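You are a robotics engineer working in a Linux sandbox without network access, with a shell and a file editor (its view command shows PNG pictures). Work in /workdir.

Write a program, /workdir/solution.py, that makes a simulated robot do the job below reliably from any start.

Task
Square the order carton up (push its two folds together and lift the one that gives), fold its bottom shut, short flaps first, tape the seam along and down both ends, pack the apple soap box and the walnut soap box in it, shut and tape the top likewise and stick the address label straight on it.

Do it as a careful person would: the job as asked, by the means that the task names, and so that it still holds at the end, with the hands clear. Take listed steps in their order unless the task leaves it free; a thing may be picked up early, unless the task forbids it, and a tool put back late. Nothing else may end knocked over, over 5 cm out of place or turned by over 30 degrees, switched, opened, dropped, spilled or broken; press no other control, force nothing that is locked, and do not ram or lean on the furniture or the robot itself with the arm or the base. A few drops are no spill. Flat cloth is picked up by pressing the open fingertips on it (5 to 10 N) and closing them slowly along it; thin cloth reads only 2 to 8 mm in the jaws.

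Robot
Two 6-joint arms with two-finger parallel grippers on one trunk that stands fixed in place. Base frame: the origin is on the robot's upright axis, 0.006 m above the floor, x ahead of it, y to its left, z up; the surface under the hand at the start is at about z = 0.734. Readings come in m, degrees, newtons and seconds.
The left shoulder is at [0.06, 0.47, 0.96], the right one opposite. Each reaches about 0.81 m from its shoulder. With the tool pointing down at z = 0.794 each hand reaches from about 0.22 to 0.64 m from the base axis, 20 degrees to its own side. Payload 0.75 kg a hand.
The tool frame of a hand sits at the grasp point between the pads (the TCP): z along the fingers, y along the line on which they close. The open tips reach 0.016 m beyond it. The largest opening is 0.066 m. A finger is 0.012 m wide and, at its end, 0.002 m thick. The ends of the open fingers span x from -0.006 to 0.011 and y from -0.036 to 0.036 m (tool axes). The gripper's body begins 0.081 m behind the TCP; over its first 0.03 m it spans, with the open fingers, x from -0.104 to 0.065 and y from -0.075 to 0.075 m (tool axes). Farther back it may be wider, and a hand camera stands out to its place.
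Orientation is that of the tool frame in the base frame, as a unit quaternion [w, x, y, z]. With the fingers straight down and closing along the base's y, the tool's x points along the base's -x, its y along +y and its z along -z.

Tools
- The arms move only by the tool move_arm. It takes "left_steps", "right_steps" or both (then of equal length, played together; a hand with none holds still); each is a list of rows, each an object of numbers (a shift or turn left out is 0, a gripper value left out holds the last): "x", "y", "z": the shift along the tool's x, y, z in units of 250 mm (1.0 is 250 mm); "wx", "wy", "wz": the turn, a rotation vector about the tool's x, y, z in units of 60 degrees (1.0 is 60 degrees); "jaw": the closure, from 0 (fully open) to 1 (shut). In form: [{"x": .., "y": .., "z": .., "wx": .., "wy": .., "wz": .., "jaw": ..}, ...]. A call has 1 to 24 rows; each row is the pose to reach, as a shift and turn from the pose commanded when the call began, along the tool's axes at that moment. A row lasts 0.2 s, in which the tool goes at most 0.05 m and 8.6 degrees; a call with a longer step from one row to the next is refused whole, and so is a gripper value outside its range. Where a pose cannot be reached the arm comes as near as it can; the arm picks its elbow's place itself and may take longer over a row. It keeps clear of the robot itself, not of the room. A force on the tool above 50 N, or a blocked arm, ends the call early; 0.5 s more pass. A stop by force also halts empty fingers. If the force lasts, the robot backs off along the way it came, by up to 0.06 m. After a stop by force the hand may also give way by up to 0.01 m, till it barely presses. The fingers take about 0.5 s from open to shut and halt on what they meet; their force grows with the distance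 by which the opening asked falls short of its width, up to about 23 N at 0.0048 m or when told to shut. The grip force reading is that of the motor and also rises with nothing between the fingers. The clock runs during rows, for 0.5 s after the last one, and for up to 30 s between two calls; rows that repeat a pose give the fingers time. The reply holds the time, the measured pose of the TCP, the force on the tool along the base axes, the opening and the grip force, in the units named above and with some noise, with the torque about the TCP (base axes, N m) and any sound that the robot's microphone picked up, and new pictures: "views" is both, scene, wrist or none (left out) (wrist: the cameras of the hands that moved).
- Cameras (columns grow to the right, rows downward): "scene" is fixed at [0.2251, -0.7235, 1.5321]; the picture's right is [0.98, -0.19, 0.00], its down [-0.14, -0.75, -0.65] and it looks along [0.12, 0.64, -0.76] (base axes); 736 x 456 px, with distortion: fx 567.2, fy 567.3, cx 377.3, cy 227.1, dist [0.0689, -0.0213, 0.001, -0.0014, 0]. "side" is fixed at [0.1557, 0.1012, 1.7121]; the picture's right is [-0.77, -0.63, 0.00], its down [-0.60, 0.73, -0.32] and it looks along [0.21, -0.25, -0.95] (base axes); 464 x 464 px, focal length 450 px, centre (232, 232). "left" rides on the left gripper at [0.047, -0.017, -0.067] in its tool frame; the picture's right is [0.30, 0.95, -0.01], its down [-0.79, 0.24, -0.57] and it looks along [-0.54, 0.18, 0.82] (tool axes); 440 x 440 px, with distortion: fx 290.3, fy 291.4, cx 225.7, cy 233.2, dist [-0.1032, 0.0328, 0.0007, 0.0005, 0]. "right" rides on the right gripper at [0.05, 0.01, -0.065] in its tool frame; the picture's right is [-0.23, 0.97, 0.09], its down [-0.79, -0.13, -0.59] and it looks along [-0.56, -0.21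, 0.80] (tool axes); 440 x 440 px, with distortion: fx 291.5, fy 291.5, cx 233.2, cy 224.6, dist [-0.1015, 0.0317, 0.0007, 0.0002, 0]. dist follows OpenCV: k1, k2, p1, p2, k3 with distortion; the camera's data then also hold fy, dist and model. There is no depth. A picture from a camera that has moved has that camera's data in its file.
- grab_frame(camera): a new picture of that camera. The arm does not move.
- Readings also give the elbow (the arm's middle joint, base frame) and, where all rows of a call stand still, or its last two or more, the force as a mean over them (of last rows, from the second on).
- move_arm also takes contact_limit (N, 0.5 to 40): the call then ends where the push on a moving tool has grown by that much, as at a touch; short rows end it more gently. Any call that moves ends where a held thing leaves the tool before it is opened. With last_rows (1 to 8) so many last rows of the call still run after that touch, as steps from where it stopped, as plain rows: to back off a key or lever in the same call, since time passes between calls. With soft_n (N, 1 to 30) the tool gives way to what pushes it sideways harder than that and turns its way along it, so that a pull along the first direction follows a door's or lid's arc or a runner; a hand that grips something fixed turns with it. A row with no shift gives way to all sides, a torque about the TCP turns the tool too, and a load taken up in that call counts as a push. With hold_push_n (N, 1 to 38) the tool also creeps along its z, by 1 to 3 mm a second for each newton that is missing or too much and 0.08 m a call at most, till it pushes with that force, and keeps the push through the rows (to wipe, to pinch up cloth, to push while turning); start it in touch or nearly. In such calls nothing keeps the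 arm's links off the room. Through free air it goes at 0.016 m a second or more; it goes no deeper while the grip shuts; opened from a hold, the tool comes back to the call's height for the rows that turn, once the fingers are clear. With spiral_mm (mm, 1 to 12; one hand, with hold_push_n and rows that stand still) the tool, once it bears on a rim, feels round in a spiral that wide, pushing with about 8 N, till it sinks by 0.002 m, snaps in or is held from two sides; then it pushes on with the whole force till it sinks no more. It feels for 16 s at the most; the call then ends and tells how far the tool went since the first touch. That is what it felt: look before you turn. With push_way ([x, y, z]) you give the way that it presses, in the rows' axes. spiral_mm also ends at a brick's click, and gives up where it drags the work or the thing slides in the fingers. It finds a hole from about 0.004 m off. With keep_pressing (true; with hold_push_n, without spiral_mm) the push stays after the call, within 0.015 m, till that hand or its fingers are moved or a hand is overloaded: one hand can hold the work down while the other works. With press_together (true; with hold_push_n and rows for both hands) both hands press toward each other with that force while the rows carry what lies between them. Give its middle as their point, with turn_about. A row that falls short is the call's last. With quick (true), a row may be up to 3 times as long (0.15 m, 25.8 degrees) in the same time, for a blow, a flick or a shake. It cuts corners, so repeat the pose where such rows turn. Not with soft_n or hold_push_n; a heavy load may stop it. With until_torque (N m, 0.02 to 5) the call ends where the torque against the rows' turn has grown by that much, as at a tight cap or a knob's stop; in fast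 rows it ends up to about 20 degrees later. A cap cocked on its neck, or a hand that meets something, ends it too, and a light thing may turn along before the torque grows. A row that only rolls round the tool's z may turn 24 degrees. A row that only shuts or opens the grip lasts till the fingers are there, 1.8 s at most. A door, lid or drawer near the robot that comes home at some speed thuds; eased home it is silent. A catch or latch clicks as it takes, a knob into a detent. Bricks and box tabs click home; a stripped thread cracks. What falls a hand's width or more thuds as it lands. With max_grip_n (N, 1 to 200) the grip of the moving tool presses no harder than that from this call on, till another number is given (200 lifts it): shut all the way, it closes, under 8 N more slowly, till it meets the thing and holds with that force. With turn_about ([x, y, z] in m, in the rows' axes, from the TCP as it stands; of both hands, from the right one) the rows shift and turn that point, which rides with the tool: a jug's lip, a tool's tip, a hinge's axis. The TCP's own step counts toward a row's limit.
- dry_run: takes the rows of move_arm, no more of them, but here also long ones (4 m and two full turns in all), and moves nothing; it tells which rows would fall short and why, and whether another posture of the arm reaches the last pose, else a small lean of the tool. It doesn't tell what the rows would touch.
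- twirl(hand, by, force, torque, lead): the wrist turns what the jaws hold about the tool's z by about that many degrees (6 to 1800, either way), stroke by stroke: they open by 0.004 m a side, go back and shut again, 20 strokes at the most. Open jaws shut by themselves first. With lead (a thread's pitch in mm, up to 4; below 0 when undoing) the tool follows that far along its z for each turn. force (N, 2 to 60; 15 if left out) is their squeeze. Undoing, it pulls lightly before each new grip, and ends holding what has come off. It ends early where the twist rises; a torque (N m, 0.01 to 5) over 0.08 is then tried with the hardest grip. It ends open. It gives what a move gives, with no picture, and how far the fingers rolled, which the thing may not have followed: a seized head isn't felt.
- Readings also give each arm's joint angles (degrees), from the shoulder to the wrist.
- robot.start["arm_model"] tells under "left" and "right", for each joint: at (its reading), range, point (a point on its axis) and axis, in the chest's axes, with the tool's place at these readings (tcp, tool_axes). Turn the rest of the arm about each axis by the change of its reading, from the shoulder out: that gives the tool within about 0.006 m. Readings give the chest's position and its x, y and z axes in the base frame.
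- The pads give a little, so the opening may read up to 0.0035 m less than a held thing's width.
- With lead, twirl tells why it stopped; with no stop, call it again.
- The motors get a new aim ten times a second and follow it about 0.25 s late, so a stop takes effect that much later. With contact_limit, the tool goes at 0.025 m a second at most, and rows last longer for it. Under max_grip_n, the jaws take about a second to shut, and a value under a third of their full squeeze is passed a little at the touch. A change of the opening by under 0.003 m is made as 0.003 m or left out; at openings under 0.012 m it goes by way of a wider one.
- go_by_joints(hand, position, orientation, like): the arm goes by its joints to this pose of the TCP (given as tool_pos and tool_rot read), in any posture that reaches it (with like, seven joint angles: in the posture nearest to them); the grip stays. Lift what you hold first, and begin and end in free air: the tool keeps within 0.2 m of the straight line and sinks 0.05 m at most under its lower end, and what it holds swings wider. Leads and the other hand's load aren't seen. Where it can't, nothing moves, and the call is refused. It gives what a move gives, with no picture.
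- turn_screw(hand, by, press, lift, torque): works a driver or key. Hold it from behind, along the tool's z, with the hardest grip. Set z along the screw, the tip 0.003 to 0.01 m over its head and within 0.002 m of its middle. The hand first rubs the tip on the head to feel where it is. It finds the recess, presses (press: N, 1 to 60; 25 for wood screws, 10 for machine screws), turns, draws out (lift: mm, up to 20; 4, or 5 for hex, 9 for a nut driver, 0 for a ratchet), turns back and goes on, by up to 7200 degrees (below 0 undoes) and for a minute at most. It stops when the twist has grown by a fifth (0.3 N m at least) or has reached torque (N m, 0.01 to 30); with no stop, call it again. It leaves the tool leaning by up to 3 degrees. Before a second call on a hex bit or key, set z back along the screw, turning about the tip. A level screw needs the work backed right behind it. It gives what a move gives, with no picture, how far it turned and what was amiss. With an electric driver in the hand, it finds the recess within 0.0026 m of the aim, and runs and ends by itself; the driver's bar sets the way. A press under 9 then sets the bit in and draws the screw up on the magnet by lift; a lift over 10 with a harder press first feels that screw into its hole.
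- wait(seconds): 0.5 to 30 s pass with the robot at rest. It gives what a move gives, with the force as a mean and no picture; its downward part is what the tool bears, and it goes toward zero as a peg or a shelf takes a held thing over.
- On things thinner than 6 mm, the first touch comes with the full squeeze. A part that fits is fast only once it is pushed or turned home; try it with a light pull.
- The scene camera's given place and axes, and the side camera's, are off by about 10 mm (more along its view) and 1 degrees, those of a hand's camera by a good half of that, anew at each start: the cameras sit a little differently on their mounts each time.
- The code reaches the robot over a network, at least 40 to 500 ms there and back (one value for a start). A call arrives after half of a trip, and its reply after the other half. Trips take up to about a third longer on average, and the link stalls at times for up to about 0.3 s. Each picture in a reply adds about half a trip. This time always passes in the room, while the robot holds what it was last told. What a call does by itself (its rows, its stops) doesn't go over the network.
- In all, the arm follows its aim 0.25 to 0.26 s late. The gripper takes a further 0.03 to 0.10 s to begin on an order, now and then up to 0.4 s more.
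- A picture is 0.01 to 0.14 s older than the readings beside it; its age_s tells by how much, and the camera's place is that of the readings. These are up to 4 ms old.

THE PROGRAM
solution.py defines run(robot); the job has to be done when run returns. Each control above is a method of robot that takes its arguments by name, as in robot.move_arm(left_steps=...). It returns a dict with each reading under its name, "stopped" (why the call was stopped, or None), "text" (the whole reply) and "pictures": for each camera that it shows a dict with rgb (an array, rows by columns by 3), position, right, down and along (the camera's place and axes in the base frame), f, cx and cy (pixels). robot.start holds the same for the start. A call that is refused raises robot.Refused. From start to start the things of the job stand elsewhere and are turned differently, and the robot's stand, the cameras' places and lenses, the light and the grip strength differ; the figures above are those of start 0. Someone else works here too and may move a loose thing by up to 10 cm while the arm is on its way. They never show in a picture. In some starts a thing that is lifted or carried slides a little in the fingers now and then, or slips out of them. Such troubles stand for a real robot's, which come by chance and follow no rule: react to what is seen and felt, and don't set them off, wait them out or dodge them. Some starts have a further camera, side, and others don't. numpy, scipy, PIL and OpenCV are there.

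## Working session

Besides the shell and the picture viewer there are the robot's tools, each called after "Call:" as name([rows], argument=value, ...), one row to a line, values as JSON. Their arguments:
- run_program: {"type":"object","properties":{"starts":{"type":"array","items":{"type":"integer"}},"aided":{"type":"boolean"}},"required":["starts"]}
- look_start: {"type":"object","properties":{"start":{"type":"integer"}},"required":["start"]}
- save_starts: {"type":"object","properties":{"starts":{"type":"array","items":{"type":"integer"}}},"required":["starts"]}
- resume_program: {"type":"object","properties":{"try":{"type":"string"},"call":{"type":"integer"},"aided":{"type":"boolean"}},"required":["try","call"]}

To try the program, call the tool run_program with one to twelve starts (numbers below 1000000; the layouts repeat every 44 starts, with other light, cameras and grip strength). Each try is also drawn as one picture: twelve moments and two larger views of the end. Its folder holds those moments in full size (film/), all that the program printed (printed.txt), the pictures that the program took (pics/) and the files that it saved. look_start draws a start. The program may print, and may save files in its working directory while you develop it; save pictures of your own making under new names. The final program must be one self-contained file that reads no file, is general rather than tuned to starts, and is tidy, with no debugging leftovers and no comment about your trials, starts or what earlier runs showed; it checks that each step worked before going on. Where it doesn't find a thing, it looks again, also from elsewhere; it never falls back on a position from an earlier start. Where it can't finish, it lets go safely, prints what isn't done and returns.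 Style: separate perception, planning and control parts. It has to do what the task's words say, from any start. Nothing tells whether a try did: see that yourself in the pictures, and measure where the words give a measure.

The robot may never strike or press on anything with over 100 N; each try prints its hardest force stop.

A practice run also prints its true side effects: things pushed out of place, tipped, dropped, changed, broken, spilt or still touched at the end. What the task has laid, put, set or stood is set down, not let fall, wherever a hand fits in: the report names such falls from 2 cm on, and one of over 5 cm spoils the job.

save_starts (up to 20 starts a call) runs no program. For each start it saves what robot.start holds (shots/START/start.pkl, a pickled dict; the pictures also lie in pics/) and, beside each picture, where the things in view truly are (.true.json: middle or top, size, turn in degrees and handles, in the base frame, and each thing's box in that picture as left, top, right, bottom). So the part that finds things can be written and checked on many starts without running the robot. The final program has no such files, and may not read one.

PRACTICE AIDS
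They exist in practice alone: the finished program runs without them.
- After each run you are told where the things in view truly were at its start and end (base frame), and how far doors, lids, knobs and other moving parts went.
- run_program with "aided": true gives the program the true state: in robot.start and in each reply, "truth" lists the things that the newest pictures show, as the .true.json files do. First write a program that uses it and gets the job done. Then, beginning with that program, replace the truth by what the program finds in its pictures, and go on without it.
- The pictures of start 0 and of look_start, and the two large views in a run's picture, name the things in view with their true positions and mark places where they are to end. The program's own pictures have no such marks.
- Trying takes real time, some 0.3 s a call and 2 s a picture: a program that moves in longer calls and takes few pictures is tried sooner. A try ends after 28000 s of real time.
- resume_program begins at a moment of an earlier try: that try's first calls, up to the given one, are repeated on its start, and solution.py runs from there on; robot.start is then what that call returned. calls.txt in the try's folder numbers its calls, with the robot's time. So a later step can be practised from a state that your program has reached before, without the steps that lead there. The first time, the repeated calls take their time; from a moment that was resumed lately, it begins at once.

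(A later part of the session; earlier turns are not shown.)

```bash
cd /workdir && wc -l src/*.py && ls dev runs | tail -60
```

```text
   177 src/10_geometry.py
   104 src/20_robot.py
   225 src/30_vision.py
   202 src/40_things.py
   227 src/50_perception.py
   226 src/60_planning.py
   154 src/65_skills.py
   297 src/66_skills2.py
   178 src/70_control.py
   162 src/80_job.py
   330 src/85_steps.py
    12 src/90_run.py
  2294 total
019_start5
020_start5
021_start3
022_start3
023_start3
024_start3
025_start3
026_start3
027_start3
028_start3
029_start3
030_start3
031_start3
032_start3
033_start3
034_start3
035_start3
036_start3
037_start3
038_start3
039_start3
040_start3
041_start3
041_start5
041_start7
042_start19
042_start3
043_start12
043_start3
044_start12
044_start3
045_start12
046_start12
047_start12
048_start3
049_start3
049_start6
050_start3
051_start3
052_start3
053_start3
054_start3
055_start3
056_start3
057_start3
058_start3
059_start3
060_start3
061_start3
062_start3
063_start3
064_start3
065_start3
066_start3
067_start3
068_start3
069_start21
069_start24
069_start27
069_start9
```

```bash
cd /workdir && cat src/60_planning.py src/65_skills.py
```

```text
# ======================================================================================
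# Planning: motions, the choice among them, and ways through free air
# ======================================================================================

JOINT_COST = np.array([1.0, 1.0, 1.0, 0.6, 0.7, 0.6])
ROOM_WALLS = Boxes.spanning((0.82, 1, -1.2, 1, 0.5, 2), (-0.5, 1, 0.6, 0.8, 0.5, 2))


def headroom(q):
    """How many degrees the joints are from their limits and the arm from full stretch."""
    room = np.minimum((q - LIMITS[:, 0]).min(-1), (LIMITS[:, 1] - q).min(-1))
    return np.nan_to_num(np.minimum(np.degrees(room), np.degrees(q[..., 2]) - 24), nan=-99)


class Motion:
    """What one hand or both are to do, as a series of keys in one or more phases.

    A key holds, for each hand, its pose T, its opening and the force with which it pushes; the pace at which the key
    is approached (step and turn for a row, least number of rows); and work, the thing that is handled, as boxes.
    """

    def __init__(self, hands, T, gap, work=Boxes(), force=0.0, cost=0.0):
        self.hands = (hands,) if isinstance(hands, str) else tuple(hands)
        self.keys, self.phase, self.cost = [], 0, cost
        self.q, self.choice, self.load = None, None, {}
        self.to(T, gap, force, work)

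    def to(self, T=None, gap=None, force=None, work=None, step=0.02, turn=6, rows=1, carry=False):
        """Go on to a further key; what is left out stays as it was. With carry, the work moves with the first hand."""
        count, last = len(self.hands), self.keys[-1] if self.keys else None
        T = last.T if T is None else np.reshape(T, (count, 4, 4))
        gap = last.gap if gap is None else np.broadcast_to(gap, count)
        force = last.force if force is None else np.broadcast_to(force, (count, 3))
        work = last.work if work is None else work
        way = steps(last.T, T, 0.04, 20) if last else [T]
        for part, poses in zip(np.arange(1, len(way) + 1) / len(way), way):
            self.keys.append(SimpleNamespace(
                T=poses, gap=gap, force=force if part == 1 else last.force + part * (force - last.force), phase=self.phase,
                work=work.at(poses[0] @ inverse(last.T[0])) if carry else work, step=step, turn=turn, rows=rows))
        return self

    def by(self, shift, **how):
        return self.to(shifted(self.keys[-1].T, shift), **how)

    def then(self):
        """Begin the next phase."""
        self.phase += 1
        return self

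    def series(self, name):
        return np.array([getattr(key, name) for key in self.keys])

    def work(self):
        return Boxes(np.array([key.work.T for key in self.keys]), self.keys[0].work.half)


def alternatives(make, *things, **choices):
    """The motions that make gives for these things, for every combination of the choices."""
    for values in product(*choices.values()):
        choice = dict(zip(choices, values))
        motion = make(*things, **choice)
        if motion:
            motion.choice = choice
            yield motion


def path_over(nodes, free):
    """A free path from the first posture to the second by way of the others, whose links are checked only when needed."""
    def line(i, j):
        return np.linspace(nodes[i], nodes[j], int(np.degrees(np.linalg.norm(nodes[j] - nodes[i])) / 3) + 2)

    @lru_cache(None)
    def linked(i, j):
        return free(line(i, j)).all()

    cost = (((nodes[:, None] - nodes) * JOINT_COST) ** 2).sum(2) + 0.01
    for _ in range(150):
        onward, way = shortest_path(cost, "D", indices=1, return_predecessors=True)[1], [0]
        if onward[0] < 0:
            break
        while way[-1] != 1 and linked(way[-1], onward[way[-1]]):
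            way.append(onward[way[-1]])
        if way[-1] == 1:
            path, i = [nodes[:1]], 0
            while i != 1:
                j = next(j for j in way[::-1] if linked(i, j))
                path, i = path + [line(i, j)[1:]], j
            return np.vstack(path)
        cost[way[-1], onward[way[-1]]] = cost[onward[way[-1]], way[-1]] = np.inf
    return None


class Planner:
    """Chooses among motions, and finds ways to them, that keep the arms clear of the room, the things and each other."""

    def __init__(self, arms, things):
        self.arms, self.things = arms, things
        self.random = np.random.default_rng(0)
        self.table_edge = None

    def on_table(self, points):
        """How far all the points lie inside the table's edge."""
        return apply(inverse(self.table_edge), points)[..., 0].min()

    def furniture(self, without=()):
        return sum((thing.solids() for name, thing in self.things.items() if name not in without), STAND + ROOM_WALLS)

    def obstacles(self, moving, without=()):
        table = Boxes.spanning((0, 1, -1.2, 1, 0.5, self.things["carton"].table))
        return sum((self.arms.boxes(hand) for hand in HANDS if hand not in (*moving, *without)), self.furniture(without) + table)

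    def postures(self, motion):
        """Choose how each wrist is bent. Gives the cost of that, which is infinite where the arm can't follow."""
        T, total = motion.series("T"), 0.0
        motion.q = []
        for k, hand in enumerate(motion.hands):
            both = [self.arms.models[hand].backward(T[:, k], flipped) for flipped in (False, True)]
            costs = [np.inf, np.inf]
            for flipped, q in enumerate(both):
                room, jump = headroom(q).min(), abs(np.diff(q, axis=0)).max(initial=0)
                if room > 3 and jump < 0.9:
                    travel = np.linalg.norm((q[0] - self.arms.goal[hand]) * JOINT_COST)
                    costs[flipped] = 0.05 * max(15 - room, 0) + max(jump - 0.5, 0) + 0.15 * travel
            flipped = int(costs[1] < costs[0])
            motion.q.append(both[flipped])
            total += min(costs)
        return total

    def tightness(self, motion, obstacles, furniture, margin):
        """The cost of the narrow places on a motion, which is infinite where it would hit something."""
        gaps, count = motion.series("gap"), len(motion.hands)
        work, load = motion.work(), {**self.arms.load, **motion.load}
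        whole, bodies = ([self.arms.models[hand].boxes(motion.q[k], gaps[:, k], tips, load[hand] if tips or not len(work.half) else Boxes())
                          for k, hand in enumerate(motion.hands)] for tips in (True, False))
        room = min(min(bodies[k].clearance(obstacles).min(), whole[k].clearance(furniture).min()) for k in range(count))
        if count == 2 and room > margin:
            room = min(room, whole[0].clearance(whole[1]).min() - 0.005)
        if room < margin:
            return np.inf
        near = min(body.clearance(work, 0.02).min() for body in bodies)
        swept = work.clearance(furniture, 0.03)
        if near < 0 or swept.min() < min(0.008, swept[0] - 0.002):
            return np.inf
        return 40 * max(margin + 0.025 - room, 0) + 60 * max(0.012 - near, 0) + 40 * (0.03 - swept.min())

    def feasible(self, motions, without=(), margin=0.005, only_better=False):
        """The motions that can be done, with their costs completed; the things named don't count as obstacles."""
        obstacles = {hands: self.obstacles(hands, without) for hands in (HANDS[:1], HANDS[1:], HANDS)}
        furniture, best = self.furniture(without), np.inf
        for motion in sorted(motions, key=lambda motion: motion.cost):
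            if motion.cost < best:
                motion.cost += self.postures(motion)
            if motion.cost < best:
                motion.cost += self.tightness(motion, obstacles[motion.hands], furniture, margin)
            if motion.cost < best:
                best = motion.cost if only_better else best
                yield motion

    def options(self, name, thing, make, **choices):
        """The alternatives of a motion. Where each hand has its styles, only the best of either hand are paired."""
        if "styles" not in choices:
            yield from alternatives(make, thing, **choices)
            return
        styles = choices.pop("styles")
        for values in product(*choices.values()):
            choice, best = {key: [value] for key, value in zip(choices, values)}, []
            for hand in HANDS:
                alone = alternatives(make, thing, styles=[{hand: style} for style in styles] * all(best), **choice)
                best.append([motion.choice["styles"] for motion in sorted(self.feasible(alone, (name, *HANDS)), key=lambda m: m.cost)[:4]])
            yield from alternatives(make, thing, styles=[{**left, **right} for left, right in product(*best)], **choice)

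    def best(self, motions, without=(), margin=0.005):
        return min(self.feasible(motions, without, margin, only_better=True), key=lambda motion: motion.cost, default=None)

    def choose(self, purpose, motions, without=(), margin=0.005):
        motion = self.best(motions, without, margin)
        if not motion:
            raise Trouble("no way to " + purpose)
        return motion

    def swept(self, motion, work=True):
        """The space that arms and work take up, key by key."""
        arms = zip(motion.hands, motion.q, motion.series("gap").T)
        return sum((self.arms.models[hand].boxes(q, gap, load=motion.load.get(hand, Boxes())) for hand, q, gap in arms),
                   motion.work() if work else Boxes())

    def keeping_clear(self, zone):
        """A planner that also avoids a swept space."""
        other = copy.copy(self)
        boxes = Boxes(zone.T.reshape(-1, 4, 4), np.tile(zone.half, (len(zone.T), 1)))
        other.things = dict(self.things, zone=Thing(0, 0, 0, 0).changed(local_solids=boxes))
        return other

    def route(self, hand, goal, gap):
        """A path in joint space: straight if that is free, else over a random road map, with less margin if need be."""
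        model, obstacles = self.arms.models[hand], self.obstacles([hand])
        ends = np.array([self.arms.goal[hand], goal])

        def room(q):
            return model.boxes(q, gap, load=self.arms.load[hand]).clearance(obstacles)

        def free(q):
            away = np.linalg.norm((q[:, None] - ends) * JOINT_COST, axis=2)
            return room(q) >= np.minimum(margin, (room_at_ends - 0.003 + margin * away).min(1))

        room_at_ends = room(ends)
        for count, margin in ((0, 0.035), (200, 0.035), (500, 0.025), (800, 0.015)):
            along = np.clip(self.random.uniform(-0.5, 1.5, (count, 1)) + self.random.normal(0, 0.2, (count, 6)), 0, 1)
            aside = self.random.normal([0, -0.6, -0.1, 0, 0, 0], [0.5, 0.3, 0.35, 0.4, 0.5, 0.3], (count, 6)) * (0.8 + count / 700)
            lifts = pose(self.random.normal(UP, 0.5, (count // 6, 3)) * self.random.uniform(0.02, 0.3, (count // 6, 1)))
            nodes = np.vstack([ends[0] + (goal - ends[0]) * along + self.random.uniform(0, 1, (count, 1)) * aside,
                               *(model.backward(lifts @ model.forward(q), q[4] < -model.offsets[4]) for q in ends)])
            nodes = np.vstack([ends, nodes[headroom(nodes) > 4]])
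            path = path_over(nodes[free(nodes)], free)
            if path is not None:
                return path
        raise Trouble(f"no free way for the {hand} arm")

    def viewpoints(self, hand, mount, target, distances, slant=0.5, count=150, way=-UP):
        """Poses from which the hand's camera looks at the target, past its fingers and roughly this way."""
        for _ in range(count):
            sight = unit(self.random.normal(0, slant, 3) * [1, 1, 0] + way)
            camera = pose(target - sight * self.random.uniform(*distances), axes(sight, heading(self.random.uniform(0, 360))))
            yield Motion(hand, camera @ pose(R=spin(0, -0.15)) @ inverse(mount), self.arms.gap[hand])


# ======================================================================================
# Planning: the motions of the job
# ======================================================================================

def tool_at(point, R, aside=0.0):
    """The tool's pose when the point lies at its fingertips, so far aside along its y."""
    return pose(point - R @ [0, aside, TIP], R)


def leaning(toward, degrees):
    """The direction of fingers that point down while the hand leans this way."""
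    return -UP * cos(degrees) - toward * sin(degrees)


def toward_shoulder(hand, point):
    return level(Arm(hand).shoulder - point)


def backed(T, distance):
    return T @ pose(-distance * UP)


def soap_grasp(soap, hand, side, lean, tilt):
    """Across the soap's width; the hand leans toward its shoulder, along the soap and a little across it."""
    along, across = (axis * np.sign(axis @ toward_shoulder(hand, soap.place)) for axis in soap.T[:3, :2].T)
    return pose(soap.place + 0.021 * UP, axes(leaning(along, lean) - across * sin(tilt), side * across))


def moving_soap(soap, hand, side, lean, tilt, goal, height):
    """Phases: down to the soap; over to the goal; up again."""
    grasp = soap_grasp(soap, hand, side, lean, tilt)
    there = goal.T @ inverse(soap.T) @ grasp
    motion = Motion(hand, shifted(grasp, 0.06 * UP), OPEN, soap.solids(), cost=goal.cost + 0.005 * lean + 0.04 * tilt + 5 * height)
    motion.to(grasp, step=0.012).then().by(height * UP, gap=0, step=0.012, carry=True)
    motion.to(shifted(there, height * UP), carry=True).to(there, step=0.008, carry=True)
    return motion.then().by(0.06 * UP, gap=OPEN)


def nudging(gun, lean, roll, way):
    """The open fingertips push the tape gun along the table by its roll."""
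    ahead = unit(way)
    touch = tool_at(apply(gun.T, Gun.roll) - 0.05 * ahead, axes(leaning(-ahead, lean), roll * np.cross(ahead, UP)))
    motion = Motion("right", shifted(touch, 0.06 * UP - 0.03 * ahead), OPEN, gun.solids(), cost=20 * np.linalg.norm(way) - 0.01 * lean)
    motion.by(-0.06 * UP).to(touch, step=0.008).to(force=4 * ahead, rows=2).by(way, step=0.008, carry=True)
    return motion.by(-0.02 * ahead, force=0).by(0.06 * UP)


def sliding(carton, along, lean, roll, goal):
    """A pad of each hand takes a fold of the flat carton, and they slide it to the goal."""
    outward = np.outer([-1, 1], carton.T[:3, 0])
    folds = apply(carton.T, [(-LENGTH / 2, along, 0.003), (LENGTH / 2 + WIDTH, along, 0.005)])
    touch = [tool_at(fold, axes(leaning(out, degrees), side * out), side * OPEN / 2)
             for fold, out, degrees, side in zip(folds, outward, (lean, 15), (roll, -1))]
    motion = Motion(HANDS, shifted(touch, 0.008 * outward + 0.05 * UP), OPEN, carton.solids(), cost=4 * abs(along) + 0.01 * lean)
    motion.by(-0.05 * UP, step=0.01).to(touch, force=-5 * outward, rows=5)
    motion.to(goal.T @ inverse(carton.T) @ touch, step=0.008, turn=2, carry=True)
    return motion.by(0.008 * outward, force=0, rows=3).by(0.05 * UP)


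SLIDING_CHOICES = dict(along=(0, 0.04, -0.04, 0.1, -0.1), lean=(12, 28, 44), roll=(1, -1))
SQUARING_PUSH = np.array([(10, 16, 2), (20, 8, 2), (30, 5, 1), (60, 3, -0.5), (90, 3, -1.5)]).T  # at a corner angle: in and up (N)


def squaring(carton, along, lean, swing, roll, until, raised=0.0):
    """The left fingertips stop the one fold while the outer pad of the right hand pushes the other toward it and lifts it.

    A first, short stroke pushes on the cut edge of the upper wall, where the flat carton gives. The second takes the
    fold from lower down and brings it upright; then the right hand's inner fingertip takes over on top, the left
    hand gives way, and the walls are pressed over, so that they spring back to about square.
    Phases: down beside the folds; push and lift a little; on to the end; off.
    """
    u, v = carton.T[:3, :2].T
    out, short, foot = rotation(UP, swing) @ -u, until <= 60, carton.place + along * v

    def fold(corner):
        return foot + (LENGTH / 2 + WIDTH * cos(corner)) * u + (CARD + WIDTH * sin(corner)) * UP

    def stop(corner, away=0 * UP):
        return tool_at(foot - (LENGTH / 2 + 0.003) * u + 0.001 * UP + away, axes(leaning(out, max(lean, corner - 52)), roll * out))

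    def pushing(corner, clear=0.0, above=0.0, hard=1.0):
        offset = (0.0011 + raised) * UP if short else (CARD * sin(corner) - 0.012 * min(cos(corner), 0.36)) * u - (0.012 + CARD * cos(corner)) * UP
        pad = tool_at(fold(corner) + offset + clear * u + above * UP, axes(leaning(u, 20), -u), -OPEN / 2)
        push, lift = (np.interp(corner, SQUARING_PUSH[0], row) for row in SQUARING_PUSH[1:])
        forces = np.array([push * u - UP * np.interp(corner, (30, 60), (4, 1)), lift * UP - push * u]) * hard * (not clear)
        return dict(T=[stop(corner, above * UP - clear / 2 * u), pad], force=forces, work=carton.changed(corner=corner).solids())

    def pressing(corner, left, tilt=2, force=7):
        tip = tool_at(fold(corner) + 0.005 * UP - 0.059 * u, axes(leaning(u, tilt), -u), OPEN / 2)
        forces = [0 * UP, -force * (UP + u * np.interp(corner, (90, 135), (0.4, -0.4)))]
        return dict(T=[left, tip], force=forces, work=carton.changed(corner=corner).solids())

    motion = Motion(HANDS, gap=(0, OPEN), **pushing(carton.corner, 0.012, 0.05), cost=10 * abs(along) + 0.02 * abs(lean - 30) + 0.015 * swing)
    motion.to(**pushing(carton.corner, 0.012), step=0.01).to(force=[-3 * UP, 0 * UP], rows=2).then()
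    motion.to(**pushing(carton.corner), rows=10 if short else 5).to(rows=2)
    for corner in (5, 10, 20, 30, 40):
        motion.to(**pushing(max(corner, carton.corner)), step=0.005)
    motion.then()
    for corner in np.linspace(max(50, carton.corner), until, 2 if short else 5):
        motion.to(**pushing(corner), step=0.008)
    if short:
        return motion.then().to(**pushing(40, hard=0), step=0.008).to(**pushing(22, hard=0), step=0.008).to(**pushing(22, 0.012, 0.06))
    away = stop(0, 0.15 * UP - 0.05 * u)
    motion.to(**pressing(until, stop(until), 14), rows=4).to(**pressing(until, stop(until)), rows=3)
    motion.to(**pressing(until, stop(until, 0.004 * UP - 0.018 * u)), rows=3).to(**pressing(until, away), step=0.03)
    for corner in (100, 110, 120, 130, 137):
        motion.to(**pressing(corner, away), step=0.009)
    motion.then()
    for corner, force in ((120, 5), (105, 4), (92, 3), (80, 1)):
        motion.to(**pressing(corner, away, force=force), step=0.012)
    return motion.by([0 * UP, 0.06 * UP], force=0)


SQUARING_CHOICES = dict(along=(0, -0.03, 0.03), lean=(30, 24, 45), swing=(0, 25), roll=(1, -1), until=[88])


def squaring_plan(planner, carton):
    """Where to square the carton up, if the loose things are out of the way, and the motions that this takes."""
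    loose = ("carton", "gun", *Soap.tints)
    needs = Boxes.spanning((-0.2, -0.11, -0.08, 0.03, 0, 0.1), (0.26, 0.35, -0.04, 0.04, 0, 0.15), (-0.13, 0.26, -0.13, 0.13, 0, 0.15))
    goals = [carton.moved(by, np.clip(-85 - carton.yaw, -20, 20)) for by in product(spread(0.15, 0.025), repeat=2) if np.hypot(*by) > 0.02]
    T, furniture = np.array([goal.T for goal in goals]), planner.furniture(loose)
    costs = sum(weight * (0.02 - needs[k:k + 1].at(T).clearance(furniture, 0.02)) for k, weight in enumerate((15, 40, 60)))
    costs += 25 * np.maximum(np.linalg.norm((T @ [-LENGTH / 2, 0, 0, 1])[:, :2] - Arm("left").shoulder[:2], axis=1) - 0.6, 0)
    costs += [3 * apart(goal, carton) + 200 * max(0.07 - planner.on_table(goal.walls()[:, :3, 3]), 0) for goal in goals]
    plans = []
    for goal in [carton] + [goals[k] for k in np.argsort(costs)[:10]]:
        motions = [] if goal is carton else [planner.best(alternatives(sliding, carton, goal=[goal], **SLIDING_CHOICES), loose)]
        if all(motions):
            motions.append(planner.best(alternatives(squaring, goal.moved(0.012 * Y), **SQUARING_CHOICES), loose))
        if all(motions):
            plans.append((motions[-1].cost + 0.8 * len(motions), goal, motions))
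            if len(plans) == 3 or motions[-1].cost < 3.2:
                break
    if not plans:
        raise Trouble("no room to square the carton up")
    return min(plans, key=lambda plan: plan[0])[1:]


def room_from(thing, zones):
    return min(thing.solids().clearance(zone, 0.07).min() for zone in zones)


def free_places(planner, name, zones, spots, count=6):
    """The nearest of the spots where a soap box is clear of the zones and the other things."""
    soap, furniture, places = planner.things[name], planner.furniture([name]), []
    for (x, y), turn in product(spots, (0, 45, -45, 90, -90)):
        goal = soap.changed(x=x, y=y, yaw=soap.yaw + turn)
        room = room_from(goal, (furniture, *zones))
        if room > 0.03 and planner.on_table(goal.solids().corners()) > 0.012:
            places.append(goal.changed(cost=2 * np.linalg.norm(goal.place - soap.place) + abs(turn) / 300 + 15 * (0.07 - room)))
    return sorted(places, key=lambda place: place.cost)[:count]
```

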